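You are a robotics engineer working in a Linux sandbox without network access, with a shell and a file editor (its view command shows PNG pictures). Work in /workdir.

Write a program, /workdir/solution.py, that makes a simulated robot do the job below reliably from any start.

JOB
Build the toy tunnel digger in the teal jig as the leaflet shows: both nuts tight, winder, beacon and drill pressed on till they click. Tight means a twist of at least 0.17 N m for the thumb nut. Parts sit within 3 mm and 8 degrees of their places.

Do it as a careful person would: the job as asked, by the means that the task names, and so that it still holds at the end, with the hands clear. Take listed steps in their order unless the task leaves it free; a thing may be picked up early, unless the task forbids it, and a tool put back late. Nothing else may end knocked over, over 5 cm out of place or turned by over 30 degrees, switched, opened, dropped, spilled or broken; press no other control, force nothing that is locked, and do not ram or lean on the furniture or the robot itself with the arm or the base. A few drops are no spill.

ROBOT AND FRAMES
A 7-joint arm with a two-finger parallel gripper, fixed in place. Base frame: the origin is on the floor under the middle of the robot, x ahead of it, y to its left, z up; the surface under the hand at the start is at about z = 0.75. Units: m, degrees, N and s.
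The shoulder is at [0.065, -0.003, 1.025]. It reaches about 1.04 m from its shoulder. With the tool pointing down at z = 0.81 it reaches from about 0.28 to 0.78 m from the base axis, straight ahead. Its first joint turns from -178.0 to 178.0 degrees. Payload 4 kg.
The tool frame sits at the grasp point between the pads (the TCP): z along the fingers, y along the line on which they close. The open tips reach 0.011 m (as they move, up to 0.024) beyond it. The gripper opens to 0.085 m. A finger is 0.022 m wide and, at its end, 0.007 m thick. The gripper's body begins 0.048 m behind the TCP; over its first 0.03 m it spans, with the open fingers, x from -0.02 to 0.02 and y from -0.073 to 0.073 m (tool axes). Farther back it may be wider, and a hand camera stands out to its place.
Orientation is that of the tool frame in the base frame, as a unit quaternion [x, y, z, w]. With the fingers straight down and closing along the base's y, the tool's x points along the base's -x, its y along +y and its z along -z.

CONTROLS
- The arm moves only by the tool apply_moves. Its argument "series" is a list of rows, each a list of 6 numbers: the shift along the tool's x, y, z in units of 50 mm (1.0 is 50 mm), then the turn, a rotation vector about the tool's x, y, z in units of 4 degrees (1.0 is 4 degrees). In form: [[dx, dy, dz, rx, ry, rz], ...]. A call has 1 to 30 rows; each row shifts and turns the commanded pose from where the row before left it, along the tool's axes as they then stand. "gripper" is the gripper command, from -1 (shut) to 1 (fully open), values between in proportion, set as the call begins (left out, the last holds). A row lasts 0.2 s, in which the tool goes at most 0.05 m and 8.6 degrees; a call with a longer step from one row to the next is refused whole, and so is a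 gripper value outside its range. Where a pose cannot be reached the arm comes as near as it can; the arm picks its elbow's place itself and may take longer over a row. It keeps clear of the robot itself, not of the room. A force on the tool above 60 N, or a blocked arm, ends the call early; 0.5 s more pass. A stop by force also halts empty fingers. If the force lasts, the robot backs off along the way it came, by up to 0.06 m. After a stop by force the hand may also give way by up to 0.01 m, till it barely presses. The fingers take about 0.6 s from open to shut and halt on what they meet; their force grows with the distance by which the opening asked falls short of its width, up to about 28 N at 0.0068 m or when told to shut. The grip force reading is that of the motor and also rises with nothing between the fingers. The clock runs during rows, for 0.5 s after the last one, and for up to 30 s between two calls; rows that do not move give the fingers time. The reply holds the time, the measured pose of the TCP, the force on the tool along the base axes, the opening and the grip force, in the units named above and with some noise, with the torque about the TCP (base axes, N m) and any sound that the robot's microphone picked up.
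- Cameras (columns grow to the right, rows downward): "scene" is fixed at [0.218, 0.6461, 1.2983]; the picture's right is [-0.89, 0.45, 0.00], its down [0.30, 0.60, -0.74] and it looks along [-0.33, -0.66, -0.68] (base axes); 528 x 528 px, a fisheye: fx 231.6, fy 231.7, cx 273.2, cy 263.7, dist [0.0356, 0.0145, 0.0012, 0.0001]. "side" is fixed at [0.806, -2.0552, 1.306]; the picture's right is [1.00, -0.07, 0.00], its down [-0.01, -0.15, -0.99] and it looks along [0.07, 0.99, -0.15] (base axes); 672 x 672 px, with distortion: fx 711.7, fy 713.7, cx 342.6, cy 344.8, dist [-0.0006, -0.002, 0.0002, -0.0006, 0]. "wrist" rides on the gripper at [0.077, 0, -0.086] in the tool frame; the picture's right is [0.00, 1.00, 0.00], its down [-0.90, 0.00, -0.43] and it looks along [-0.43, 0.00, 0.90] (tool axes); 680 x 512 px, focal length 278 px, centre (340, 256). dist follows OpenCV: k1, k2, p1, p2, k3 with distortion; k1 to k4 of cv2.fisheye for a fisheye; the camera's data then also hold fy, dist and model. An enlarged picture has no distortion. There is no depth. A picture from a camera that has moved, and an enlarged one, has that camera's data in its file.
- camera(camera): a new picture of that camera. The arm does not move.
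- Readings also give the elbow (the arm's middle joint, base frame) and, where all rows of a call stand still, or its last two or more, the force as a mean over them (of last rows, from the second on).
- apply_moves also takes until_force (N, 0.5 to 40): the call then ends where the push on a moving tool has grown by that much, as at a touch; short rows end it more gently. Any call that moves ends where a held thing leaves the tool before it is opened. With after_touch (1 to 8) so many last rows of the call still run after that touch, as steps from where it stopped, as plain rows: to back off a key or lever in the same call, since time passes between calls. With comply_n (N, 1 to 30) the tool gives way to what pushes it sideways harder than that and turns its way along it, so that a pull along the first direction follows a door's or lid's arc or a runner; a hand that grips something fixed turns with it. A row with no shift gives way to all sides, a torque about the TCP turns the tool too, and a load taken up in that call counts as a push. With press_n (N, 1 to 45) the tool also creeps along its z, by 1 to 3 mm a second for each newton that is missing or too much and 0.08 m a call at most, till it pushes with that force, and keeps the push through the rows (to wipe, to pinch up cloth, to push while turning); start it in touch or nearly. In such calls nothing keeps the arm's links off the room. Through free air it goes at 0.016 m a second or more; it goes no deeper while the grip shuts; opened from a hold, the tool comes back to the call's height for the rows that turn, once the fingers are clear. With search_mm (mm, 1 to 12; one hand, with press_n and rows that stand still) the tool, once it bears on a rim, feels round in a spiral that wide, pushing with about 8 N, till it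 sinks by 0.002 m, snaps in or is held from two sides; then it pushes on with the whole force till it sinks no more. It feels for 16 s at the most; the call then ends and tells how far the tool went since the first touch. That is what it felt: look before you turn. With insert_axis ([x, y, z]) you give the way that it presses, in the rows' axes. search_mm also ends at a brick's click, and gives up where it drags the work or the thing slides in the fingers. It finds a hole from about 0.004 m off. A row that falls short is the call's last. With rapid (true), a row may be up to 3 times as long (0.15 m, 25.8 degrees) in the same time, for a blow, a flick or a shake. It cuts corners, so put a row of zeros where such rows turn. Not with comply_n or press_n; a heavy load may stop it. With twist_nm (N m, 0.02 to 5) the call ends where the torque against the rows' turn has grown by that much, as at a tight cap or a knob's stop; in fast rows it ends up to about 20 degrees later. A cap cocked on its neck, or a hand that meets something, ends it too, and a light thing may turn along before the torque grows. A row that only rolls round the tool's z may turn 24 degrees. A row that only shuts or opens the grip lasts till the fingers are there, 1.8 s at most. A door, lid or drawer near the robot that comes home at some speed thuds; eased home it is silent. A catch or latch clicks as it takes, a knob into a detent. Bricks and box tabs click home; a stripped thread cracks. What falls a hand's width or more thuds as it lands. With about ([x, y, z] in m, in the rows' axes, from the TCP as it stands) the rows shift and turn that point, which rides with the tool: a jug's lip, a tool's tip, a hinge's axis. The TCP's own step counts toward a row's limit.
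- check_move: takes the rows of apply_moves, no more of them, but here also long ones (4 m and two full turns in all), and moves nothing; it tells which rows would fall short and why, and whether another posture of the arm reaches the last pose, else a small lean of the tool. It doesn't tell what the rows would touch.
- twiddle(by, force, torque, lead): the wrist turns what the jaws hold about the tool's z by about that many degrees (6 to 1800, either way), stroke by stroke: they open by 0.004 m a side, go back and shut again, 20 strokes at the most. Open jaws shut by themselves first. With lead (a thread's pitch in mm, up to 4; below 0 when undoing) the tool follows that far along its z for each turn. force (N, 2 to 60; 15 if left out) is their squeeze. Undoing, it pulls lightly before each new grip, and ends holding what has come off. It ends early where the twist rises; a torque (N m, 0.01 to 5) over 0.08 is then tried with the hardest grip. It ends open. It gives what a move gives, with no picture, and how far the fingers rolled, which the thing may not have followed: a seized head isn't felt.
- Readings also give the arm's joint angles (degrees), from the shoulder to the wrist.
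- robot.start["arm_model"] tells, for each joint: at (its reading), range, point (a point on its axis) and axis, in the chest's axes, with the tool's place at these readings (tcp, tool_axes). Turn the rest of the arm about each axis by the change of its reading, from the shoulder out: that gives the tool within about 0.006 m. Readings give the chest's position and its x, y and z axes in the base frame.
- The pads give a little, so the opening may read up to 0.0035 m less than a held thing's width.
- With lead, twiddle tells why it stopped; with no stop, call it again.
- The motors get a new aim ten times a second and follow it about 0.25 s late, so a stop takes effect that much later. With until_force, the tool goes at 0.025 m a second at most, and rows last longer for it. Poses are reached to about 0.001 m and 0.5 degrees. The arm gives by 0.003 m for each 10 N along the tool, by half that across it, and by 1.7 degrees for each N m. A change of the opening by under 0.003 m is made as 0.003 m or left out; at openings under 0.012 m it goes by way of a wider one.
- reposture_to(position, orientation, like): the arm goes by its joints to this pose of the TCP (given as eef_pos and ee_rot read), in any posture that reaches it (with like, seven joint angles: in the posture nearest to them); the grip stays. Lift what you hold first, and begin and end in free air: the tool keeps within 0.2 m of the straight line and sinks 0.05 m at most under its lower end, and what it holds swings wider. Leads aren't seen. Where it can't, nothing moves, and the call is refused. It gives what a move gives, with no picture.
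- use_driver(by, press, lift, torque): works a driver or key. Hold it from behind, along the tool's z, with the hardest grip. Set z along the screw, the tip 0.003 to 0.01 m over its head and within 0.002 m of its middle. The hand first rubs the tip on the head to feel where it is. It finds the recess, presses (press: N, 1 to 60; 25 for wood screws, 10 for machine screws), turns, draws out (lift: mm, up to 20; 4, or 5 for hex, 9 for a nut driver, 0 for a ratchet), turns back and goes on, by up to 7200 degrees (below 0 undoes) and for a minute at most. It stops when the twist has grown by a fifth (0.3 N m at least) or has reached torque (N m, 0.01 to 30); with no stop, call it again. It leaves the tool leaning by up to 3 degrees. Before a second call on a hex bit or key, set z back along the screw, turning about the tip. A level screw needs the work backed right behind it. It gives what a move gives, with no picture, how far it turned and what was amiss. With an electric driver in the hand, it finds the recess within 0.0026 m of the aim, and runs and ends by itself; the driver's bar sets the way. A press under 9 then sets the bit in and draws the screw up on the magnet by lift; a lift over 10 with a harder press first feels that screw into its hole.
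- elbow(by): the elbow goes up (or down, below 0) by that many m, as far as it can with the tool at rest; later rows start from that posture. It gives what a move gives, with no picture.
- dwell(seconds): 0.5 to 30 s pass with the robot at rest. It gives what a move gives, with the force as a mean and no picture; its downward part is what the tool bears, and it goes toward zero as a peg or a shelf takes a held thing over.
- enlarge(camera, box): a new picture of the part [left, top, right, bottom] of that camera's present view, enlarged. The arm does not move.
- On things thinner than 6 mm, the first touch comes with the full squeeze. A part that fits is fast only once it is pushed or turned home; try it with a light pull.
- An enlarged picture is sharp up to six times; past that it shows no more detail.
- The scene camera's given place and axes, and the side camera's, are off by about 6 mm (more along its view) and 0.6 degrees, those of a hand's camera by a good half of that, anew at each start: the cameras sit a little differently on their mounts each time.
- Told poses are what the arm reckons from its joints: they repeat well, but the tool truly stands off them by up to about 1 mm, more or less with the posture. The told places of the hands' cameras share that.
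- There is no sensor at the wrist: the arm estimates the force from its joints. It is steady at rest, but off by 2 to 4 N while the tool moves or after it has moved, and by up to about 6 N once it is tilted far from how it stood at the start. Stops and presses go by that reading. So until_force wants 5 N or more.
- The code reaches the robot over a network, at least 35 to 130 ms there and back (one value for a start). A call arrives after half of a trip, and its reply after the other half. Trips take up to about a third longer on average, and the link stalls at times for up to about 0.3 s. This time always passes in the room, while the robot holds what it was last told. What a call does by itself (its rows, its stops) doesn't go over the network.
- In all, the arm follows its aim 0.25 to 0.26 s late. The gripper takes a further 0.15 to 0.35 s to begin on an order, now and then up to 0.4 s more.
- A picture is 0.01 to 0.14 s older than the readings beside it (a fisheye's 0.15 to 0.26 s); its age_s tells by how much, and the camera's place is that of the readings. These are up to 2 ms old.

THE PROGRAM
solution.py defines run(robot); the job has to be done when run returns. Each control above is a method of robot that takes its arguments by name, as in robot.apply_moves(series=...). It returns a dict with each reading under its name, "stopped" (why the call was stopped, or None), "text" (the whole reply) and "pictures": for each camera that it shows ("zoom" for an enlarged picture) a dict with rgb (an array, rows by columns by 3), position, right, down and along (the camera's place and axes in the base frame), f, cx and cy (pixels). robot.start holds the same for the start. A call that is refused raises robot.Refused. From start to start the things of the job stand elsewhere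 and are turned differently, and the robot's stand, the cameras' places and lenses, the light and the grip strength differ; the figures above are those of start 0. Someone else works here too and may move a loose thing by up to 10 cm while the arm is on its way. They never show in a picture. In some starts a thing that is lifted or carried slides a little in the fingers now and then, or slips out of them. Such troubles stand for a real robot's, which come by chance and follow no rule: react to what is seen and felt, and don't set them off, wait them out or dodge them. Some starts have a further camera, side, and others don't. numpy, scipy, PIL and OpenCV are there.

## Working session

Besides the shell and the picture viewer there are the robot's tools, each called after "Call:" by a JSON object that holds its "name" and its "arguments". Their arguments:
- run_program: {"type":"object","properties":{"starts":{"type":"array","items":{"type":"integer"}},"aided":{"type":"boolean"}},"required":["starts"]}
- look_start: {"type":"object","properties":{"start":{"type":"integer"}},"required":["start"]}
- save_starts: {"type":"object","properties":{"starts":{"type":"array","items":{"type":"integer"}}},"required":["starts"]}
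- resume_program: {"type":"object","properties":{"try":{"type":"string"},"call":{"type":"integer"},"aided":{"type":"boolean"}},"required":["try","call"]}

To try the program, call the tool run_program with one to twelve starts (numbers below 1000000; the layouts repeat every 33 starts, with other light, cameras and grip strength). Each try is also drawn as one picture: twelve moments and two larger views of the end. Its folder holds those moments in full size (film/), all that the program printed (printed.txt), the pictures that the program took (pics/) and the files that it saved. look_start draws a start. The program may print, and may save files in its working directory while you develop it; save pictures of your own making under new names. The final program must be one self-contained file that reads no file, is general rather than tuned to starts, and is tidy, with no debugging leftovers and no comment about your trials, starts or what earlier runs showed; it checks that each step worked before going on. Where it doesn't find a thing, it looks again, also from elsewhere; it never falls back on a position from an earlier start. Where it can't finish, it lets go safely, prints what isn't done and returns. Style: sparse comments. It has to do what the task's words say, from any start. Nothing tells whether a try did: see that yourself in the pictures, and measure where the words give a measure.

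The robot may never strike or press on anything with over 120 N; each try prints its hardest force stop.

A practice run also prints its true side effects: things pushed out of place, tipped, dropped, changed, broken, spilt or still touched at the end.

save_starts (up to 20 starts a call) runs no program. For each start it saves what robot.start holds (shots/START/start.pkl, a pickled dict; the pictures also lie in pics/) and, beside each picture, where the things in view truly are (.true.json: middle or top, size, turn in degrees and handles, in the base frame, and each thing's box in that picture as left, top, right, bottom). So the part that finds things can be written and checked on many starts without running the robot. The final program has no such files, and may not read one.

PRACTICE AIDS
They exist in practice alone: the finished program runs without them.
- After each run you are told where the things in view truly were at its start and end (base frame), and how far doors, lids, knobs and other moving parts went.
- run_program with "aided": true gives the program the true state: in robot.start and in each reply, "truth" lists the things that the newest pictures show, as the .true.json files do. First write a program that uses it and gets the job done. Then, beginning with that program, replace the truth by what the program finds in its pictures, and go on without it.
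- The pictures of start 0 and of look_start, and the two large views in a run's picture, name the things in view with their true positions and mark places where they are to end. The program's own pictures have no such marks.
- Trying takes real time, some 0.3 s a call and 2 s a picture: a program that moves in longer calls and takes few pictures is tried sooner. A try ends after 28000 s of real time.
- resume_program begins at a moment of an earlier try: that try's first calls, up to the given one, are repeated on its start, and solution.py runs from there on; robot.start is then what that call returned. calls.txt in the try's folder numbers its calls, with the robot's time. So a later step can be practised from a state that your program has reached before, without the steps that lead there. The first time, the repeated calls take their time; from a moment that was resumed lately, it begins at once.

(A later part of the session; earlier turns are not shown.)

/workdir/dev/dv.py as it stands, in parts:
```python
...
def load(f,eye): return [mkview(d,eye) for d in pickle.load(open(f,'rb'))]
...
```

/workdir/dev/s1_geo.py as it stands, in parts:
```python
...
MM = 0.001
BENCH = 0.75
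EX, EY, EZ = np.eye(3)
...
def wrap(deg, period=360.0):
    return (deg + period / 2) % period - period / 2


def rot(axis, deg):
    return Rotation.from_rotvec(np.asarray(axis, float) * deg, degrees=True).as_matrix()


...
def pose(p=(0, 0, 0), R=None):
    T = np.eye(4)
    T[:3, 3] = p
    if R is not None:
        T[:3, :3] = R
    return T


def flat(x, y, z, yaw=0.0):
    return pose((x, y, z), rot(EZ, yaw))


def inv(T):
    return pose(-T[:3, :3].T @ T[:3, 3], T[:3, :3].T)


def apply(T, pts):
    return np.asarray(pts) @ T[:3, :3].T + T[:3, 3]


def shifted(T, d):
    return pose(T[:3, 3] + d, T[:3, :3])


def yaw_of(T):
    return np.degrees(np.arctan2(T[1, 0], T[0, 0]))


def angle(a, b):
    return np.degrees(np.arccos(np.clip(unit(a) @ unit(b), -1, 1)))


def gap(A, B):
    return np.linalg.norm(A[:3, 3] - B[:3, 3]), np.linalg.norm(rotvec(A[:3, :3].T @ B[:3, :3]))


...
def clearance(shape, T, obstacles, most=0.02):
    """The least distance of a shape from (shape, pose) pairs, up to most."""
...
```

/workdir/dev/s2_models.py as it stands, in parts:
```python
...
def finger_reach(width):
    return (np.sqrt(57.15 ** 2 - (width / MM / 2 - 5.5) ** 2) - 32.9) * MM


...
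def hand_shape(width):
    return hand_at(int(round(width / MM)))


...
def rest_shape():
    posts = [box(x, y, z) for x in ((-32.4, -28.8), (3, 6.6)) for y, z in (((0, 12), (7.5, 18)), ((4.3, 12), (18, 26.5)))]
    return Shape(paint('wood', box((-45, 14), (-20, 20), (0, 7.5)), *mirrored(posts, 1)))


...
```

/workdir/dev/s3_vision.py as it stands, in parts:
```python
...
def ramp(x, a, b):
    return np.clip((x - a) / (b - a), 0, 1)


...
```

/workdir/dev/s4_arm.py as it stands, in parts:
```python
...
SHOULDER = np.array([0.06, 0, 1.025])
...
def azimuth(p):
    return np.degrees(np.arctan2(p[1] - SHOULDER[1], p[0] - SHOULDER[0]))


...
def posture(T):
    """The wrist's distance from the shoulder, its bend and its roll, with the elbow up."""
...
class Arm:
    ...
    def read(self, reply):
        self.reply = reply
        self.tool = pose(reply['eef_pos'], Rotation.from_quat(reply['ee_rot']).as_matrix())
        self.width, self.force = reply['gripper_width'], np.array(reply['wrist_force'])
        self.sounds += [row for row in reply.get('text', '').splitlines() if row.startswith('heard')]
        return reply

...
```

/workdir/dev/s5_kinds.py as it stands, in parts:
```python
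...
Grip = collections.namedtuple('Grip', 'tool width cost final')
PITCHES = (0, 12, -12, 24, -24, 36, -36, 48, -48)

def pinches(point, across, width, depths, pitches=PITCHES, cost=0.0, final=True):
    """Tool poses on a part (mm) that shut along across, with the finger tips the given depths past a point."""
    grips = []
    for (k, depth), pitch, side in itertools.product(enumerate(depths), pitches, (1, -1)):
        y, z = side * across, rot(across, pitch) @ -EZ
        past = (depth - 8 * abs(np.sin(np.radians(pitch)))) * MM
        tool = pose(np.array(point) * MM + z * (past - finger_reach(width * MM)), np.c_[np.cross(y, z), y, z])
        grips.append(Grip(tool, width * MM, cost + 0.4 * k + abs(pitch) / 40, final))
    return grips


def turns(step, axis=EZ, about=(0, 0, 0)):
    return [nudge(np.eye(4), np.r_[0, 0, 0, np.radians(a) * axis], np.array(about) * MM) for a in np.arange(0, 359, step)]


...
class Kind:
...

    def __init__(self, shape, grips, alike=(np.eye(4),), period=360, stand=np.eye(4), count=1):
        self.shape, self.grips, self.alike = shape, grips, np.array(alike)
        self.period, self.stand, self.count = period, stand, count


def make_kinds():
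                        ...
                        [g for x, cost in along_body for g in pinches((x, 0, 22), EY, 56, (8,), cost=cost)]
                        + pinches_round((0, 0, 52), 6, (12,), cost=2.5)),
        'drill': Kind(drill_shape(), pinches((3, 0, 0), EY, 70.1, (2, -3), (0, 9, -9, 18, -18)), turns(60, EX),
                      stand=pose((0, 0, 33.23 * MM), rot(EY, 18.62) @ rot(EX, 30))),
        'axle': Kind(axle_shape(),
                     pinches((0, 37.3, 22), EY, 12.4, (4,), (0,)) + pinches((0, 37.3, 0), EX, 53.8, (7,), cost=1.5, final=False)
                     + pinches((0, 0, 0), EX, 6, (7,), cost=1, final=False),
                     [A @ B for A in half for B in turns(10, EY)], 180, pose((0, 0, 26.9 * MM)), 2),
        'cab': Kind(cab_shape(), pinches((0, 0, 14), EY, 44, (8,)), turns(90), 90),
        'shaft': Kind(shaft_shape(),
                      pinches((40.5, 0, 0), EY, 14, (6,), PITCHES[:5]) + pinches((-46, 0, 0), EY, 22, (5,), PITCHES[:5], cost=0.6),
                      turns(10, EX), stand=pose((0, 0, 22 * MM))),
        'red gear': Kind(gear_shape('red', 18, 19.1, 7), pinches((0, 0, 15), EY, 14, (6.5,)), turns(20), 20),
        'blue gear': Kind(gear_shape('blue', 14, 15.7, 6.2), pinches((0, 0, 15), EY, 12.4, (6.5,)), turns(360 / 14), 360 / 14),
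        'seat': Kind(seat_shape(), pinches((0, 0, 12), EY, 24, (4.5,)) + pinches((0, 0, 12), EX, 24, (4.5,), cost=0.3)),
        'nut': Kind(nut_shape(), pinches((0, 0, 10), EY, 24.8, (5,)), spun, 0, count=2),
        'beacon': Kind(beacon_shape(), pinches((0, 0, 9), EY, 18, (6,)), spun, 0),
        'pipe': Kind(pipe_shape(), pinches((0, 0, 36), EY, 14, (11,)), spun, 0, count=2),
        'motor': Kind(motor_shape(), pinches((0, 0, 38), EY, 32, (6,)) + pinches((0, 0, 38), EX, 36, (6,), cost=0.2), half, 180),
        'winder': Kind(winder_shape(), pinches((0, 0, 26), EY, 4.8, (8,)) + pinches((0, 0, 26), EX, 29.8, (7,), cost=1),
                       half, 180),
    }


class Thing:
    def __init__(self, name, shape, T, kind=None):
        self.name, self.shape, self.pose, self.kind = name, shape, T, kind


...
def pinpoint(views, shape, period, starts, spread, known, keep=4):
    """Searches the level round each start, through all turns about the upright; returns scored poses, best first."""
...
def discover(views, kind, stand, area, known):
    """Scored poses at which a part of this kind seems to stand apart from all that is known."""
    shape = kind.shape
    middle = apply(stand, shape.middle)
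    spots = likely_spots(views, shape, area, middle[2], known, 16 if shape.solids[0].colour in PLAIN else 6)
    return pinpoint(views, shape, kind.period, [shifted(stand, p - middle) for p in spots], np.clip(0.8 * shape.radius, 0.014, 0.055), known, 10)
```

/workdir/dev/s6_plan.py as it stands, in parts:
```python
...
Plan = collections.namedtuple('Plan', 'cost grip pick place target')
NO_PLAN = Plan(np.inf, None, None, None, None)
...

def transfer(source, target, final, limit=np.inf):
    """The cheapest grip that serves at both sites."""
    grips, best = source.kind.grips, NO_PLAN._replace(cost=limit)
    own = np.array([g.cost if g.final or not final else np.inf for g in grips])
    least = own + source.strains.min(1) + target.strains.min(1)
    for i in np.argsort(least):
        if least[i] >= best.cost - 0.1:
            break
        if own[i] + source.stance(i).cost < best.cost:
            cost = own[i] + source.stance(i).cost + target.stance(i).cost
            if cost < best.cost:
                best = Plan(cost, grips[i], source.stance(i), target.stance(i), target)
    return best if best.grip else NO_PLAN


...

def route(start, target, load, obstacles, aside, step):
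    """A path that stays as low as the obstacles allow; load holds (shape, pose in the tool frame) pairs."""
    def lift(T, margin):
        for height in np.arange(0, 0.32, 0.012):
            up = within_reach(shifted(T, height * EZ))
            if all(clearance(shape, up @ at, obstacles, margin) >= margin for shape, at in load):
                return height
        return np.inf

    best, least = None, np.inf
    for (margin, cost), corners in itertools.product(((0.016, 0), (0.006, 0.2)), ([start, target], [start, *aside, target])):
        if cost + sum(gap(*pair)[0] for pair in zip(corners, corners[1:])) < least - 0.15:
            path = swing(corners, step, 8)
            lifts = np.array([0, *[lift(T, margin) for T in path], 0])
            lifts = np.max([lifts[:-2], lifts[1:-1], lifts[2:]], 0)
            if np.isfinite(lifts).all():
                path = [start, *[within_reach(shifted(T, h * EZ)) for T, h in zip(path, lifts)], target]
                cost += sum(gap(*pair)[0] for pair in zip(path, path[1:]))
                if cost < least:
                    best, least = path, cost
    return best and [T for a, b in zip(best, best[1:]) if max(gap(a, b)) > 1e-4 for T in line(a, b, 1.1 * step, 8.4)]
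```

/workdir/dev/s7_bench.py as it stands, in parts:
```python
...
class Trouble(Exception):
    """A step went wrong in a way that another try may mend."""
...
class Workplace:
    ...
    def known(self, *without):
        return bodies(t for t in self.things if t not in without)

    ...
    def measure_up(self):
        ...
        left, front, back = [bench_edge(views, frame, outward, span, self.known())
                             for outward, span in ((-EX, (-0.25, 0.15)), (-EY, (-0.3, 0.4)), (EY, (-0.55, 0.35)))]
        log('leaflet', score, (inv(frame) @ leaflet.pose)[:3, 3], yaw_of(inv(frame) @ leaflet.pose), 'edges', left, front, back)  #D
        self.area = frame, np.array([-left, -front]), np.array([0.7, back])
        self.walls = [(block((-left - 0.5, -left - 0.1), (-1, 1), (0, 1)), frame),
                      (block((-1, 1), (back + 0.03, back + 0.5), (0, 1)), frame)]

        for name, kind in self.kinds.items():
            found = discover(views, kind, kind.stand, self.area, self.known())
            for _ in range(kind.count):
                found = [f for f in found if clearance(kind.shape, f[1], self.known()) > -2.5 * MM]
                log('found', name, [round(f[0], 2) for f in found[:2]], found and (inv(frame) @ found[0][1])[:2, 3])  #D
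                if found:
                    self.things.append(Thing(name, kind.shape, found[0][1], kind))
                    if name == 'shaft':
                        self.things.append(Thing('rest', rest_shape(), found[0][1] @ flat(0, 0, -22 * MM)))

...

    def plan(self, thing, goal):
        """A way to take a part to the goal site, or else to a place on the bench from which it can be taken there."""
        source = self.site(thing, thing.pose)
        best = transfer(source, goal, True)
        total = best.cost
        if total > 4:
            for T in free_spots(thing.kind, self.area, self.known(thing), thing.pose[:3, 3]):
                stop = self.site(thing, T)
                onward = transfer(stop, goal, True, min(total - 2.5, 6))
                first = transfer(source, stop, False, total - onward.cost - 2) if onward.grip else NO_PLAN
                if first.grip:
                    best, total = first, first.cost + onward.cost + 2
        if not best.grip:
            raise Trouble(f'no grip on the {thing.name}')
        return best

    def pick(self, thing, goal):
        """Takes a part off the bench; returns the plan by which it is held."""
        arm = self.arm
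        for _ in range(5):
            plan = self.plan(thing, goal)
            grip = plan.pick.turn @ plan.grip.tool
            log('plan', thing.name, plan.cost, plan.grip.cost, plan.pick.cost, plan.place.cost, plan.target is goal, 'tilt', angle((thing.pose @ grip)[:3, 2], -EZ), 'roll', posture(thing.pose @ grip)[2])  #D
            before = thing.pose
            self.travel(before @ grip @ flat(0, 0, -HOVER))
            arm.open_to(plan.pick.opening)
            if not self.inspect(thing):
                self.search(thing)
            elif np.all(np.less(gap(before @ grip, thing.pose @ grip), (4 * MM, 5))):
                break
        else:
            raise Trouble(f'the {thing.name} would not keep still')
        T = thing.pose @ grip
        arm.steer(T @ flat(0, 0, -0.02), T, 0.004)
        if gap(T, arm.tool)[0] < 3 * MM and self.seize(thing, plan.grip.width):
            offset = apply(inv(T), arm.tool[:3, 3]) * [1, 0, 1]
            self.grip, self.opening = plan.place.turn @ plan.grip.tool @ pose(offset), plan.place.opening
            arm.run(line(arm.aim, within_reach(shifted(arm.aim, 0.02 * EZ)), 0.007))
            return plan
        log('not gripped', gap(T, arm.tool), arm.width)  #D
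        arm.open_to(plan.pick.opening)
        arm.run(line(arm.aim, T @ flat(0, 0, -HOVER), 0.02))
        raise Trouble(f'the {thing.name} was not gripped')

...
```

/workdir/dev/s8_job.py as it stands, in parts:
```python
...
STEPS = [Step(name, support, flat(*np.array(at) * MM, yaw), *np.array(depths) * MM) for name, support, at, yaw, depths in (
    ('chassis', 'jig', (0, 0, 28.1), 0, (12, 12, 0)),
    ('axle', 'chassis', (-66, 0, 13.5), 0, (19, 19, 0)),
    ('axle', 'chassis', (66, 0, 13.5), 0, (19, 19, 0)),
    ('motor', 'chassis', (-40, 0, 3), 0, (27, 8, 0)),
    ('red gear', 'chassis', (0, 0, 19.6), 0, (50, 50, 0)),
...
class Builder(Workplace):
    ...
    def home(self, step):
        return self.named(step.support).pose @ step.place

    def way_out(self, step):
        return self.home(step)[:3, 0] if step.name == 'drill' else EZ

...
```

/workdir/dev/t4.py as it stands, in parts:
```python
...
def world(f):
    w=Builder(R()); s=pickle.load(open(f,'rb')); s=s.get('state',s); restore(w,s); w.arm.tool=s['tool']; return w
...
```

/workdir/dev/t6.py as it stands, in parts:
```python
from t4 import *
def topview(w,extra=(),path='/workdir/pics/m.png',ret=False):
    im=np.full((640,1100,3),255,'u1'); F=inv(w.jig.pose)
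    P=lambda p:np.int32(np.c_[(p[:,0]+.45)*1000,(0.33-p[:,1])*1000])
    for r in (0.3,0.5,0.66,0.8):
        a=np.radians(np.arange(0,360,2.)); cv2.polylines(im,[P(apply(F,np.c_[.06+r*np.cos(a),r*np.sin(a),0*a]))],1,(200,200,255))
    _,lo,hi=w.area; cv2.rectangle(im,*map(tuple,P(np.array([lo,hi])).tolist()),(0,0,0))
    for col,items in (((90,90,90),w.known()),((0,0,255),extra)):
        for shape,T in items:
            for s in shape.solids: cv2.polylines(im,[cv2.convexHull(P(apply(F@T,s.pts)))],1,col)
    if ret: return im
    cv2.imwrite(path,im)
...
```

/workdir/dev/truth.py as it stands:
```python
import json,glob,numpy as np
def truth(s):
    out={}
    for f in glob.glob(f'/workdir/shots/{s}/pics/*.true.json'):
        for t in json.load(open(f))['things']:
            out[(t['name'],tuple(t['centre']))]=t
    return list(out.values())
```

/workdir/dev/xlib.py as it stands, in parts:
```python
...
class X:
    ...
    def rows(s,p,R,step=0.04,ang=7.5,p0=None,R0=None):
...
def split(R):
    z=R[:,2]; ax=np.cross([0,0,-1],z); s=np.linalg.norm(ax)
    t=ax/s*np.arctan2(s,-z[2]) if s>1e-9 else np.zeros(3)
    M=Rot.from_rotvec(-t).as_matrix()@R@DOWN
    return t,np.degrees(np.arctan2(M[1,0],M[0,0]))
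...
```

```bash
cd /workdir/dev; python - <<'E'
import json,glob,pickle,numpy as np
from truth import truth
for f in glob.glob('/workdir/shots/0/pics/*.true.json'):
    d=json.load(open(f)); print(f,[ (k,len(v) if hasattr(v,'__len__') else v) for k,v in d.items()])
    for k,v in d.items():
        if k!='things': print(str(v)[:400])
for s in (0,1): print([(t['name'][-6:],t['yaw']) for t in truth(s)])
for s in (0,1,2,3):
    st=pickle.load(open(f'/workdir/shots/{s}/start.pkl','rb')); print(st['eef_pos'],st['ee_rot'])
E
ls /workdir/dev /workdir/runs | tr '\n' ' '
```

```text
/workdir/shots/0/pics/000_wrist.true.json [('time_s', 0.0), ('things', 16)]
0.0
/workdir/shots/0/pics/000_side.true.json [('time_s', 0.0), ('things', 16)]
0.0
/workdir/shots/0/pics/000_scene.true.json [('time_s', 0.0), ('things', 16)]
0.0
[('hassis', -171.0), ('l axle', -54.0), ('l axle', -54.0), (' motor', -49.0), ('d gear', 28.0), ('e gear', 176.0), (' shaft', 37.0), (' shell', -151.0), ('t pipe', 77.0), ('t pipe', -155.0), ('d seat', -5.0), ('ge cab', 95.0), ('mb nut', -78.0), ('mb nut', 73.0), ('beacon', 70.0), ('winder', 68.0)]
[('hassis', 133.0), ('l axle', -45.0), ('l axle', -34.0), (' motor', 136.0), ('d gear', -116.0), ('e gear', 4.0), (' shaft', 21.0), (' shell', -36.0), ('t pipe', -154.0), ('t pipe', 58.0), ('d seat', 117.0), ('ge cab', 136.0), ('mb nut', 68.0), ('mb nut', -171.0), ('beacon', -2.0), ('winder', 58.0)]
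[0.277, 0.3935, 1.0] [-0.001, 1.0, 0.001, 0.0]
[0.3191, 0.2962, 1.095] [-0.001, 1.0, -0.001, 0.0]
[0.4558, 0.0609, 1.1025] [0.0, 1.0, 0.0, 0.0]
[0.3782, 0.3546, 1.0203] [0.0, 1.0, 0.0, 0.0]
/workdir/dev: devview.py dv.py e1.py e2.py e3.py e4.py lg.py m_big.py m_jig.py m_more.py m_small.py mk.sh mont.py mount6.pkl mount6b.pkl old_dv.py old_s1.py old_s2.py old_s3.py ortho.py s1_geo.py s2_models.py s3_vision.py s4_arm.py s5_kinds.py s6_plan.py s7_bench.py s8_job.py t1.py t2.py t3.py t4.py t5.py t6.py t7.py t_hand.py t_wall.py tail.py truth.py vs.py xlib.py  /workdir/runs: 003_start7 004_start7 005_start8 006_start8 007_start8 008_start10 008_start22 008_start8 009_start13 009_start20 009_start22 009_start29 009_start31 009_start8 010_start8 011_start8 012_start8 013_start8 014_start8 015_start8 016_start8 017_start8 018_start0 018_start1 018_start2 018_start3 
```

```bash
cd /workdir/dev; python - <<'E'
import re
s=open('s5_kinds.py').read()
s=s.replace('''def pinches(point, across, width, depths, pitches=PITCHES, cost=0.0, final=True):
    """Tool poses on a part (mm) that shut along across, with the finger tips the given depths past a point."""
    grips = []
    for (k, depth), pitch, side in itertools.product(enumerate(depths), pitches, (1, -1)):
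        y, z = side * across, rot(across, pitch) @ -EZ
        past = (depth - 8 * abs(np.sin(np.radians(pitch)))) * MM
        tool = pose(np.array(point) * MM + z * (past - finger_reach(width * MM)), np.c_[np.cross(y, z), y, z])
        grips.append(Grip(tool, width * MM, cost + 0.4 * k + abs(pitch) / 40, final))
    return grips
''','''def pinch(point, across, width, pitch, past, cost, final):
    """The two tool poses on a part (mm) that shut along across, pitched about it, with the finger tips past a point."""
    z = rot(across, pitch) @ -EZ
    centre = np.array(point) * MM + z * (past * MM - finger_reach(width * MM))
    return [Grip(pose(centre, np.c_[np.cross(y, z), y, z]), width * MM, cost, final) for y in (across, -across)]


def pinches(point, across, width, depths, pitches=PITCHES, cost=0.0, final=True):
    return [g for (k, depth), pitch in itertools.product(enumerate(depths), pitches)
            for g in pinch(point, across, width, pitch, depth - 8 * abs(np.sin(np.radians(pitch))), cost + 0.4 * k + abs(pitch) / 40, final)]
''')
s=s.replace('''    def __init__(self, shape, grips, alike=(np.eye(4),), period=360, stand=np.eye(4), count=1):
        self.shape, self.grips, self.alike = shape, grips, np.array(alike)
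        self.period, self.stand, self.count = period, stand, count
''','''    def __init__(self, shape, grips, alike=(np.eye(4),), period=360, stand=np.eye(4), count=1, falls=()):
        self.shape, self.grips, self.alike = shape, grips, np.array(alike)
        self.period, self.stands, self.count = period, [stand], count
        for fall in falls:
            self.add_fall(*fall)

    def add_fall(self, axis, by, point, width):
        """A way in which the part can lie when it has fallen over, with grips to turn it round or stand it up."""
        R = rot(axis, by)
        self.stands.append(pose(-(self.shape.corners @ R[2]).min() * EZ, R))
        for pitch in np.sign(-by) * np.array([90, 70, 56, 45, 36]):
            past = 6.0
            for T in (self.stands[0], self.stands[-1]):
                tilt = np.radians(angle(T[:3, :3] @ rot(axis, pitch) @ EZ, EZ))
                if tilt < 1.1:
                    past = min(past, (apply(T, np.array(point) * MM)[2] / MM - 2.2 - 11 * np.sin(tilt)) / np.cos(tilt))
            self.grips += pinch(point, axis, width, pitch, past, 1.5 - past / 6, False)

    def period_at(self, T):
        return self.period if T[2, 2] > 0.7 else 360
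''')
s=s.replace("turns(90), 90),","turns(90), 90, falls=[(EY, 90, (0, 0, 14), 44)]),")
s=s.replace('''turns(10, EX), stand=pose((0, 0, 22 * MM))),''','''turns(10, EX), stand=pose((0, 0, 22 * MM)), falls=[(EY, 0.9, (40.5, 0, 0), 14)]),''')
s=s.replace('''pinches((0, 0, 12), EX, 24, (4.5,), cost=0.3)),''','''pinches((0, 0, 12), EX, 24, (4.5,), cost=0.3),
                     falls=[(axis, by, (0, 0, 11), 24) for axis in (EX, EY) for by in (90, -90)]),''')
s=s.replace("spun, 0, count=2),\n        'beacon'","spun, 0, count=2, falls=[(EY, 90, (0, 0, 9), 24.8)]),\n        'beacon'")
s=s.replace("(6,)), spun, 0),","(6,)), spun, 0, falls=[(EY, 90, (0, 0, 9), 18)]),")
s=s.replace("(11,)), spun, 0, count=2),","(11,)), spun, 0, count=2, falls=[(EY, 92, (0, 0, 26), 14)]),")
s=s.replace("cost=0.2), half, 180),","cost=0.2), half, 180,\n                      falls=[(EY, 90, (0, 0, 26), 32), (EX, 90, (0, 0, 26), 36)]),")
s=s.replace("                       half, 180),\n    }","                       half, 180, falls=[(EX, 99.3, (0, 0, 26), 29.8)]),\n    }")
s=s.replace("return pinpoint(views, shape, kind.period, [","return pinpoint(views, shape, kind.period_at(stand), [")
open('s5_kinds.py','w').write(s)

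s=open('s6_plan.py').read()
a=s.index('def transfer('); b=s.index('def route(')
s=s[:a]+'''def first_move(sites):
    """The first move in the cheapest chain that takes a part from the first site to the last, by way of any of the others."""
    grips, goal = sites[0].kind.grips, len(sites) - 1
    own = np.array([g.cost + 2 for g in grips])
    costs = np.array([site.strains.min(1) for site in sites])
    costs[goal, [not g.final for g in grips]] = np.inf
    while True:
        to_go = np.r_[np.full(goal, np.inf), 0]
        for _ in range(4):
            onward = costs + to_go[:, None]
            totals = costs + own + onward.min(0)
            to_go = np.r_[totals.min(1)[:goal], 0]
        if to_go[0] == np.inf:
            return NO_PLAN
        chain = [(0, totals[0].argmin())]
        while len(chain) < 8 and (site := onward[:, chain[-1][1]].argmin()) != goal:
            chain += [(site, chain[-1][1]), (site, totals[site].argmin())]
        chain.append((goal, chain[-1][1]))
        # Costs start as hopes; a site is searched for clashes only once the best chain runs through it.
        for site, grip in [chain[0], *chain[:0:-1]]:
            if costs[site, grip] != sites[site].stance(grip).cost:
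                costs[site, grip] = sites[site].stance(grip).cost
                break
        else:
            target, grip = sites[chain[1][0]], chain[1][1]
            return Plan(to_go[0], grips[grip], sites[0].stance(grip), target.stance(grip), target)


def free_spots(kind, stand, area, obstacles, near, most=3):
    """Poses in which a part could rest on the bench, apart from other things and handy for the arm."""
    (frame, lo, hi), cell, found = area, 0.004, []
    size = np.int32((hi - lo) / cell)
    free = np.pad(np.ones(size[::-1] - 4, np.uint8), 2)
    for shape, T in obstacles:
        for solid in shape.solids:
            cv2.fillConvexPoly(free, cv2.convexHull(np.int32((apply(inv(frame) @ T, solid.pts)[:, :2] - lo) / cell)), 0)
    room = cv2.distanceTransform(free, cv2.DIST_L2, 5) * cell
    cells = np.mgrid[:size[0]:3, :size[1]:3].reshape(2, -1).T
    pts = apply(frame, np.c_[lo + (cells + 0.5) * cell, np.zeros(len(cells))])
    handy = 2 * np.abs(np.linalg.norm((pts - SHOULDER)[:, :2], axis=1) - 0.52) + 0.5 * np.linalg.norm(pts - near, axis=1)
    centred = shifted(stand, -apply(stand, kind.shape.middle) * [1, 1, 0])
    for yaw in np.arange(0, kind.period_at(stand) or 1, 30):
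        outline = np.unique(np.rint(apply(flat(0, 0, 0, yaw) @ centred, kind.shape.probes)[:, :2] / cell).astype(int), axis=0)
        at = (cells[:, None] + outline).clip(0, size - 1)
        least = room[at[..., 1], at[..., 0]].min(1)
        costs = np.where(least > 0.014, handy + ramp(least, 0.045, 0.01), np.inf)
        for _ in range(most):
            if np.isfinite(costs.min()):
                found.append(flat(*pts[costs.argmin()], yaw_of(frame) + yaw) @ centred)
                costs[np.linalg.norm(pts - found[-1][:3, 3], axis=1) < 0.08] = np.inf
    return found


'''+s[b:]
open('s6_plan.py','w').write(s)

s=open('s7_bench.py').read()
a=s.index('    def plan(self'); b=s.index('    def pick(self')
s=s[:a]+'''    def spots(self, thing, T):
        """Free places on the bench for a part, upright or lying as it does at T."""
        kind = thing.kind
        stands = [S for S in kind.stands[1:] if S[2, 2] < 0.7 and angle(kind.alike[:, :3, :3] @ S[2, :3], T[2, :3]).min() < 30]
        first = kind.stands[-1 if thing.name == 'shaft' else 0]
        return [spot for S in [first, *stands] for spot in free_spots(kind, S, self.area, self.known(thing), T[:3, 3])]

    def plan(self, thing, goal):
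        """A way to take a part to the goal site, or else to a place on the bench from which it can be taken further."""
        source = self.site(thing, thing.pose)
        plan = first_move([source, goal])
        if plan.cost > 6:
            plan = first_move([source, *[self.site(thing, T) for T in self.spots(thing, thing.pose)], goal])
        if not plan.grip:
            raise Trouble(f'no grip on the {thing.name}')
        return plan

'''+s[b:]
s=s.replace("kind.stand,","kind.stands[0],")
open('s7_bench.py','w').write(s)
s=open('s8_job.py').read()
s=s.replace("13.5), 0, (19, 19, 0))","13.5), 0, (45, 19, 0))")
open('s8_job.py','w').write(s)
E
cat > t8.py <<'E'
from t6 import *
from truth import truth
NAMES={'black chassis':'chassis','wheel axle':'axle','white motor':'motor','green shaft':'shaft','yellow shell':'shell','exhaust pipe':'pipe','red seat':'seat','orange cab':'cab','thumb nut':'nut','blue beacon':'beacon','silver winder':'winder','red gear':'red gear','blue gear':'blue gear'}
BASE=world('../runs/018_start0/state0.pkl')
def jig_of(s):
    p=pickle.load(open(f'/workdir/shots/{s}/start.pkl','rb'))['pictures']['scene']
    h,sa,v=cv2.split(cv2.cvtColor(p['rgb'].astype('f4')/255,cv2.COLOR_RGB2HSV))
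    ys,xs=np.nonzero((abs(h-183)<20)&(sa>.3)&(v>.12))
    K=np.array([[p['f'],0,p['cx']],[0,p.get('fy',p['f']),p['cy']],[0,0,1.]])
    q=cv2.fisheye.undistortPoints(np.c_[xs,ys].astype('f8')[:,None],K,np.array(p['dist'],'f8'))[:,0]
    ray=q[:,:1]*p['right']+q[:,1:]*np.array(p['down'])+p['along']; P=p['position']+ray*(0.778-p['position'][2])/ray[:,2:]
    c=np.mean([t['centre'] for t in truth(s)],0); P=P[np.linalg.norm(P-c,axis=1)<.35]
    P=P[np.linalg.norm(P-np.median(P,0),axis=1)<.15]
    (x,y),(a,b),ang=cv2.minAreaRect(P[:,:2].astype('f4')*1000)
    if a<b: ang+=90
    az=azimuth([x/1000,y/1000]); ang=az-90+wrap(ang-az+90,180)
    return flat(x/1000,y/1000,BENCH,ang),max(a,b)
def layout(s):
    w=BASE; J,L=jig_of(s); K=w.kinds
    w.things=w.things[:2]; w.jig.pose=J; w.things[1].pose=J@flat(.018,.098,0); w.fitted=[]; w.held=None
    w.area=J,np.array([-.389,-.235]),np.array([.7,.267]); w.walls=[(sh,J) for sh,_ in w.walls]
    for t in truth(s):
        n=NAMES[t['name']]; k=K[n]; T=flat(*t['centre'][:2],BENCH,t['yaw']-90*(n=='shaft'))@k.stands[0]
        w.things.append(Thing(n,k.shape,T,k))
        if n=='shaft': w.things.append(Thing('rest',REST,T@flat(0,0,-.022)))
    k=K['drill']; w.things.append(Thing('drill',k.shape,J@flat(.187,-.065,0,0)@k.stands[0],k))
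    return w,L
REST=rest_shape()
def solve(w,step,thing=None):
    thing=thing or min([t for t in w.things if t.name==step.name and t not in w.fitted],key=lambda t:gap(t.pose,w.home(step))[0])
    goal=w.site(thing,w.home(step),(step.entry+.015)*w.way_out(step)); out=[]
    for _ in range(5):
        try: p=w.plan(thing,goal)
        except Trouble: out.append('FAIL'); break
        out.append(round(float(p.cost),1)); thing.pose=p.target.pose
        if p.target is goal: break
    thing.pose=w.home(step); w.fitted.append(thing); return out
if __name__=='__main__':
  for s in map(int,sys.argv[1:]):
    w,L=layout(s); t=time.time(); res=[(st.name,solve(w,st)) for st in STEPS]
    print(s,f'L{L:.0f} r{np.hypot(*(w.jig.pose[:2,3]-SHOULDER[:2])):.2f} y{yaw_of(w.jig.pose):.0f} t{time.time()-t:.0f}',*[f'{n}{o}' for n,o in res if len(o)>1 or o[0]=='FAIL' or o[0]>5.5],flush=True)
E
export OMP_NUM_THREADS=1 OPENBLAS_NUM_THREADS=1; python t8.py $(seq 0 2 32) > a.txt 2>&1 & python t8.py $(seq 1 2 32) > b.txt 2>&1; wait; sort -n a.txt b.txt
```

```text
0 L191 r0.66 y-13 t3 chassis['FAIL'] winder['FAIL']
1 L212 r0.67 y-2 t3 chassis['FAIL'] drill[9.1, 5.7]
2 L206 r0.58 y-39 t3
3 L187 r0.67 y-10 t4 chassis['FAIL'] pipe[13.3, 4.8]
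4 L246 r0.60 y-95 t4 chassis[6.3] seat['FAIL']
5 L201 r0.59 y-45 t3
6 L177 r0.56 y-76 t5 blue gear[6.9] shell['FAIL'] nut['FAIL'] winder['FAIL'] seat['FAIL']
7 L202 r0.65 y-46 t4 pipe['FAIL']
8 L203 r0.60 y-45 t4
9 L186 r0.66 y-8 t3 chassis['FAIL'] nut['FAIL'] seat[9.4, 4.5]
10 L213 r0.61 y-36 t5 shell[6.3]
11 L216 r0.61 y-137 t4 shell['FAIL'] nut['FAIL'] nut['FAIL'] winder['FAIL'] seat['FAIL'] cab['FAIL'] beacon['FAIL'] pipe['FAIL'] pipe['FAIL']
12 L189 r0.66 y-13 t4 chassis['FAIL'] shell[6.5, 2.2]
13 L208 r0.54 y-45 t3 seat[5.9]
14 L184 r0.55 y-10 t6 chassis['FAIL'] shell[10.1, 2.1] nut['FAIL']
15 L192 r0.66 y-12 t3 chassis['FAIL'] seat[8.5, 4.5]
16 L231 r0.68 y-100 t4 chassis[5.7] nut[5.7] seat[7.5, 4.3]
17 L204 r0.61 y-45 t3 red gear[5.6]
18 L224 r0.68 y-56 t5 chassis[9.5, 3.3] shell[6.4, 2.5]
19 L202 r0.63 y-47 t6 chassis[6.0] seat[8.2, 4.1]
20 L207 r0.53 y-54 t5 chassis[6.3]
21 L232 r0.67 y-8 t5 chassis['FAIL'] shell[5.8] cab['FAIL'] drill[9.2, 5.7]
22 L191 r0.66 y-6 t3 chassis['FAIL'] shell[8.7, 2.4]
23 L207 r0.59 y-45 t5
24 L206 r0.62 y-45 t3
25 L203 r0.65 y-59 t3 chassis['FAIL']
26 L201 r0.54 y-47 t6 nut[7.3]
27 L184 r0.56 y-10 t3 chassis['FAIL'] seat[8.4, 4.0]
28 L200 r0.61 y-50 t4
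29 L211 r0.68 y-133 t5 chassis[6.2]
30 L196 r0.61 y-11 t3 chassis['FAIL'] winder[9.4, 2.4]
31 L197 r0.59 y-94 t4 shell['FAIL'] nut['FAIL'] cab['FAIL'] pipe[9.1, 2.9]
32 L200 r0.55 y-44 t4
```

```bash
cd /workdir/dev; grep -h "jig" ../runs/009*/printed.txt ../runs/009*/log.txt ../runs/008*/printed.txt 2>/dev/null | cut -c1-150 | head -12
sed -i 's/ang=az-90+wrap(ang-az+90,180)/ang=-45; P2=apply(flat(0,0,0,45),P); c=np.percentile(P2,[6,94],axis=0).mean(0); x,y,_=apply(flat(0,0,0,-45),c)*1000/' t8.py
python - <<'E'
from t8 import *
for s in (0,1,2,3): print(jig_of(s)[0][:2,3], world(f'../runs/018_start{s}/state0.pkl').jig.pose[:2,3])
E
export OMP_NUM_THREADS=1 OPENBLAS_NUM_THREADS=1; python t8.py $(seq 0 2 32) > a.txt 2>&1 & python t8.py $(seq 1 2 32) > b.txt 2>&1; wait; sort -n a.txt b.txt | sed 's/L[0-9]* //; s/y-45 //'
```

```text
jig 0.5811752906455612 [0.36732842 0.45060299 0.74766357] -45.00978676088891 (0.5830377461487564, 488) [241.11368 255.      233.81316]
jig 0.6196242088612408 [0.57270692 0.10694389 0.75076153] -89.77486828450897 (0.5947881843159585, 471) [245.83244 255.      237.56976]
jig 0.7019116351626251 [0.3998675  0.55475212 0.74719019] -45.1621117062242 (0.7163202703332289, 488) [246.85562 254.99998 226.40169]
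jig 0.7081182836252757 [ 0.58886418 -0.43572742  0.75590171] -134.7821789066852 (0.6875534999358593, 463) [244.76135 255.      226.09943]
jig 0.6380183776477338 [0.5443789  0.34135995 0.74529045] -44.814715938454434 (0.6187587324247817, 480) [244.17549 254.99998 225.25165]
jig 0.5956995762082196 [0.39671124 0.4868685  0.75549179] -44.79242044468934 (0.5424413700128081, 481) [254.12817 255.      224.40222]
jig 0.15925908088211913 [0.71906366 0.36990602 0.75006774] -45.49348021801214 (0.12986135870065285, 465) [246.94499 255.00002 225.99648]
jig 0.15192950454310852 [0.50630269 0.64528659 0.74977112] -45.53320448735462 (0.17580506022056952, 472) [246.68687 255.      226.297  ]
jig 0.20450675632902351 [0.21161722 0.68339904 0.75020259] -41.0770469911362 (0.168951925968926, 472) [254.11717 255.      224.37521]
[0.4  0.55] [0.4  0.56]
[0.4  0.57] [0.4  0.56]
[0.48 0.4 ] [0.47 0.41]
[0.37 0.59] [0.36 0.59]
0 r0.65 t5 chassis[9.8, 2.9]
1 r0.66 t4 chassis[8.8, 3.2] shell[5.7]
2 r0.58 t4
3 r0.66 t6 chassis[7.5, 3.0] pipe[8.8, 3.3]
4 r0.60 t6 chassis['FAIL'] seat[8.2, 4.1]
5 r0.59 t3
6 r0.58 t4 seat[7.7, 4.3]
7 r0.65 t4 pipe['FAIL']
8 r0.60 t5
9 r0.65 t4 nut['FAIL'] seat[8.0, 4.3]
10 r0.62 t6 cab['FAIL']
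11 r0.60 t4 shell[6.1]
12 r0.64 t4 chassis[8.9, 3.1]
13 r0.54 t3 seat[5.6]
14 r0.55 t5 shell[9.6, 2.2]
15 r0.65 t3 seat['FAIL']
16 r0.68 t5 chassis['FAIL'] shaft[5.7] shell[7.0, 2.5] seat[7.2] drill[9.4, 5.9]
17 r0.61 t3 red gear[5.6]
18 r0.68 t4 chassis[9.5, 3.1] shell[6.5, 2.5]
19 r0.63 t4 chassis[6.0] seat[8.2, 4.1]
20 r0.53 t5 chassis['FAIL']
21 r0.68 t6 chassis[6.0] shell[7.8, 2.6]
22 r0.66 t5 chassis[10.0, 3.0] shell[8.7, 2.4]
23 r0.59 t3
24 r0.62 t4
25 r0.64 t3 chassis['FAIL']
26 r0.54 t6 nut[6.4]
27 r0.56 t4 seat[8.5, 4.1]
28 r0.61 t4
29 r0.68 t6 chassis['FAIL'] axle['FAIL'] axle['FAIL'] motor['FAIL'] red gear['FAIL'] blue gear['FAIL'] shaft[6.5, 4.2] shell[7.0, 2.7] seat[6.3] pipe['FAIL'] drill['FAIL']
30 r0.60 t4
31 r0.58 t4 shell[6.4] cab[7.1]
32 r0.55 t5
```

```bash
cd /workdir/dev; python - <<'E'
s=open('t8.py').read()
s=s.replace("ang=-45; P2=apply(flat(0,0,0,45),P); c=np.percentile(P2,[6,94],axis=0).mean(0); x,y,_=apply(flat(0,0,0,-45),c)*1000","ang=45*round(np.mean([az-90+wrap(t['yaw']-az+90,180) for t in truth(s) if t['name']=='wheel axle'])/45); P2=apply(flat(0,0,0,-ang),P); c=np.percentile(P2,[6,94],axis=0).mean(0); x,y,_=apply(flat(0,0,0,ang),c)*1000")
open('t8.py','w').write(s)
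E
export OMP_NUM_THREADS=1 OPENBLAS_NUM_THREADS=1; python t8.py $(seq 0 2 32) > a.txt 2>&1 & python t8.py $(seq 1 2 32) > b.txt 2>&1; wait; sort -n a.txt b.txt | sed 's/L[0-9]* //; s/y-45 //' | grep -E 'FAIL| y'
python - <<'E'
from t8 import *
ims=[]
for s in (7,9,10,15,25,4):
    w,L=layout(s); im=topview(w,ret=True); cv2.putText(im,str(s),(20,40),0,1.2,(0,0,0),2); ims.append(im)
cv2.imwrite('/workdir/pics/m.png',cv2.resize(np.vstack([np.hstack(ims[:3]),np.hstack(ims[3:])]),None,fx=.52,fy=.52,interpolation=cv2.INTER_AREA))
E
```

```text
4 r0.60 y-90 t5 chassis[5.8] seat[11.0, 4.1] pipe[5.6]
7 r0.65 t4 pipe['FAIL']
9 r0.65 t3 nut['FAIL'] seat[8.0, 4.3]
10 r0.62 t6 cab['FAIL']
15 r0.65 t4 seat['FAIL']
16 r0.68 y-90 t3 chassis[6.0] seat[7.5]
17 r0.61 y-90 t4 shell['FAIL'] nut['FAIL'] seat['FAIL'] pipe['FAIL']
20 r0.52 y-90 t3
25 r0.64 y-90 t3
29 r0.68 y-135 t4 chassis[6.0]
```

View /workdir/pics/m.png

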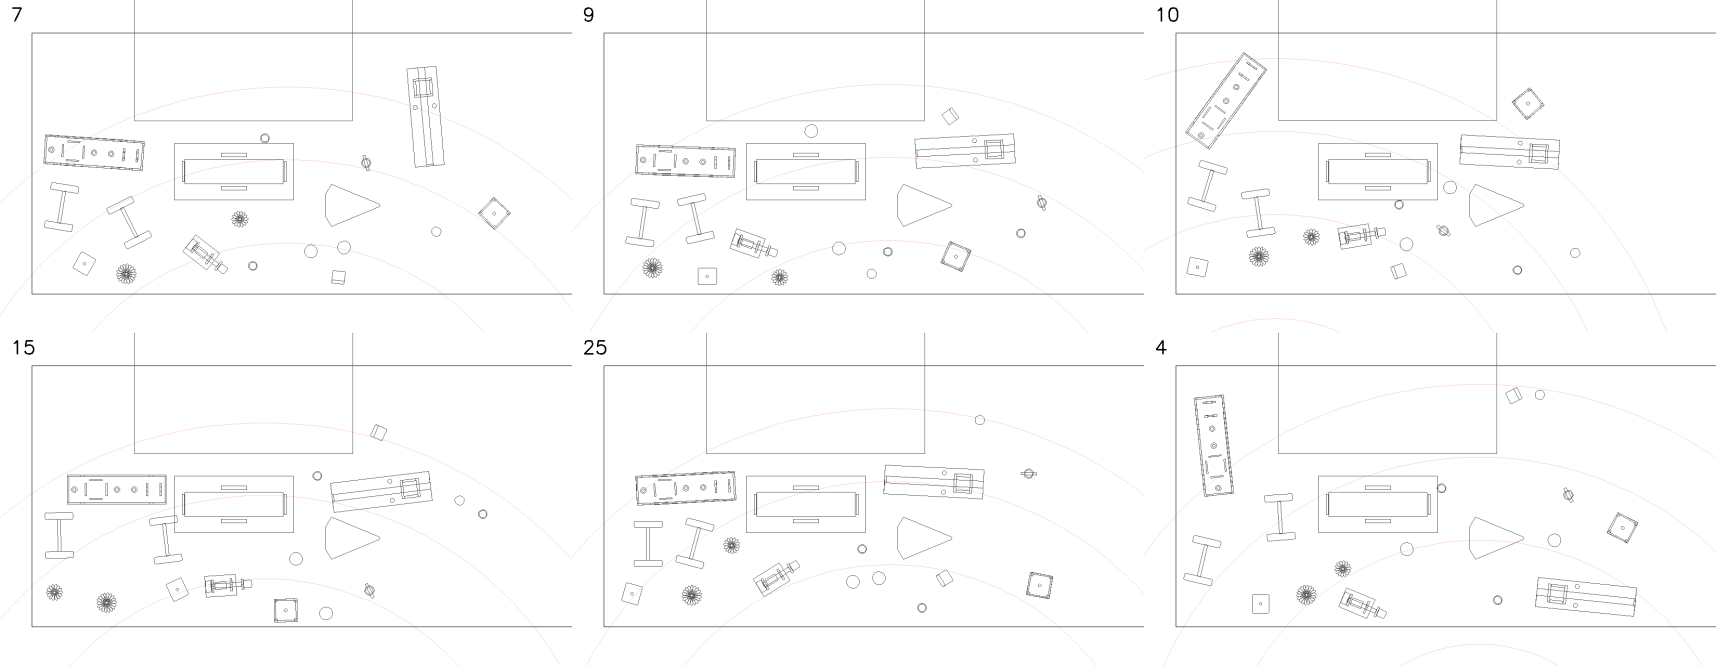

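```bash
cd /workdir/dev; cat > t9.py <<'E'
from t8 import *
def why(w,th):
    src=w.site(th,th.pose); rows=[]
    for i,g in enumerate(th.kind.grips):
        for k in np.flatnonzero(np.isfinite(src.strains[i])):
            T=src.tools[i,k]; h=hand_shape(g.width+.007)
            c=sorted([(min(clearance(h,T@flat(0,0,-z),[(t.shape,t.pose)]) for z in (0,.025,.05)),t.name) for t in w.things if t is not th]+[(clearance(hand_shape(g.width),T,[w.bench]),'bench'),(clearance(h,T,w.walls),'wall'),(clearance(h,T,[(th.shape,th.pose)]),'self')])[0]
            rows.append((round(c[0]*1000,1),c[1],i,round(angle(T[:3,2],-EZ)),round(posture(T)[2]),round(posture(T)[0],3)))
    print(th.name,(inv(w.jig.pose)@th.pose)[:2,3],round(np.hypot(*(th.pose[:2,3]-SHOULDER[:2])),3),len(rows),[tuple(map(lambda x:x if isinstance(x,str) else float(x),r)) for r in sorted(rows)[::-1][:5]])
if __name__=='__main__':
  for s in (7,9,10,15,17):
    w,L=layout(s); start={t:t.pose for t in w.things}
    for k,st in enumerate(STEPS):
        if 'FAIL' in solve(w,st):
            th=w.fitted[-1]; home=th.pose; th.pose=start[th]; print(s,end=' '); why(w,th); th.pose=home
E
python t9.py
```

```text
7 pipe [0.06 0.06] 0.703 260 [(0.0, 'cab', 1.0, 0.0, 22.0, 0.708), (0.0, 'cab', 0.0, 0.0, 22.0, 0.708), (-2.9, 'beacon', 1.0, 0.0, -8.0, 0.708), (-2.9, 'beacon', 0.0, 0.0, -8.0, 0.708), (-3.4, 'axle', 1.0, 0.0, 37.0, 0.708)]
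9 nut [0.01 0.08] 0.726 188 [(-1.7, 'shell', 4.0, 12.0, 153.0, 0.665), (-1.7, 'shell', 3.0, 12.0, 153.0, 0.665), (-2.0, 'chassis', 5.0, 12.0, -27.0, 0.665), (-2.0, 'chassis', 2.0, 12.0, -27.0, 0.665), (-2.3, 'shell', 5.0, 12.0, 29.0, 0.666)]
10 cab [0.29 0.13] 0.863 10 [(-12.5, 'leaflet', 13.0, 36.0, -36.0, 0.68), (-12.5, 'leaflet', 12.0, 36.0, 144.0, 0.68), (-12.5, 'leaflet', 11.0, 36.0, 144.0, 0.68), (-12.5, 'leaflet', 10.0, 36.0, -36.0, 0.68), (-12.7, 'leaflet', 27.0, 36.0, -36.0, 0.681)]
15 seat [0.28 0.14] 0.811 2 [(-5.0, 'leaflet', 24.0, 24.0, -13.0, 0.679), (-20.4, 'drill', 51.0, 56.0, 15.0, 0.544)]
17 shell [0.14 0.37] 0.755 85 [(-60.8, 'leaflet', 224.0, 24.0, 133.0, 0.621), (-64.0, 'leaflet', 206.0, 24.0, 102.0, 0.674), (-64.0, 'leaflet', 141.0, 48.0, -6.0, 0.487), (-64.9, 'leaflet', 336.0, 36.0, 101.0, 0.566), (-66.0, 'leaflet', 228.0, 36.0, 98.0, 0.569)]
17 nut [0.1  0.15] 0.616 352 [(-28.1, 'leaflet', 22.0, 56.0, 16.0, 0.439), (-28.2, 'leaflet', 16.0, 48.0, 40.0, 0.509), (-28.2, 'leaflet', 15.0, 48.0, 40.0, 0.509), (-29.1, 'leaflet', 24.0, 45.0, 45.0, 0.511), (-29.4, 'leaflet', 22.0, 56.0, 41.0, 0.579)]
17 seat [0.28 0.31] 0.634 30 [(-23.7, 'wall', 60.0, 56.0, -1.0, 0.372), (-24.7, 'wall', 16.0, 48.0, -6.0, 0.393), (-24.8, 'wall', 62.0, 45.0, -8.0, 0.406), (-54.1, 'wall', 27.0, 24.0, -107.0, 0.626), (-54.4, 'leaflet', 22.0, 12.0, 86.0, 0.629)]
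17 pipe [0.12 0.27] 0.684 280 [(-65.3, 'leaflet', 1.0, 0.0, 146.0, 0.689), (-65.3, 'leaflet', 0.0, 0.0, 146.0, 0.689), (-67.1, 'leaflet', 1.0, 0.0, 131.0, 0.689), (-67.1, 'leaflet', 0.0, 0.0, 131.0, 0.689), (-68.4, 'leaflet', 23.0, 56.0, 133.0, 0.581)]
```

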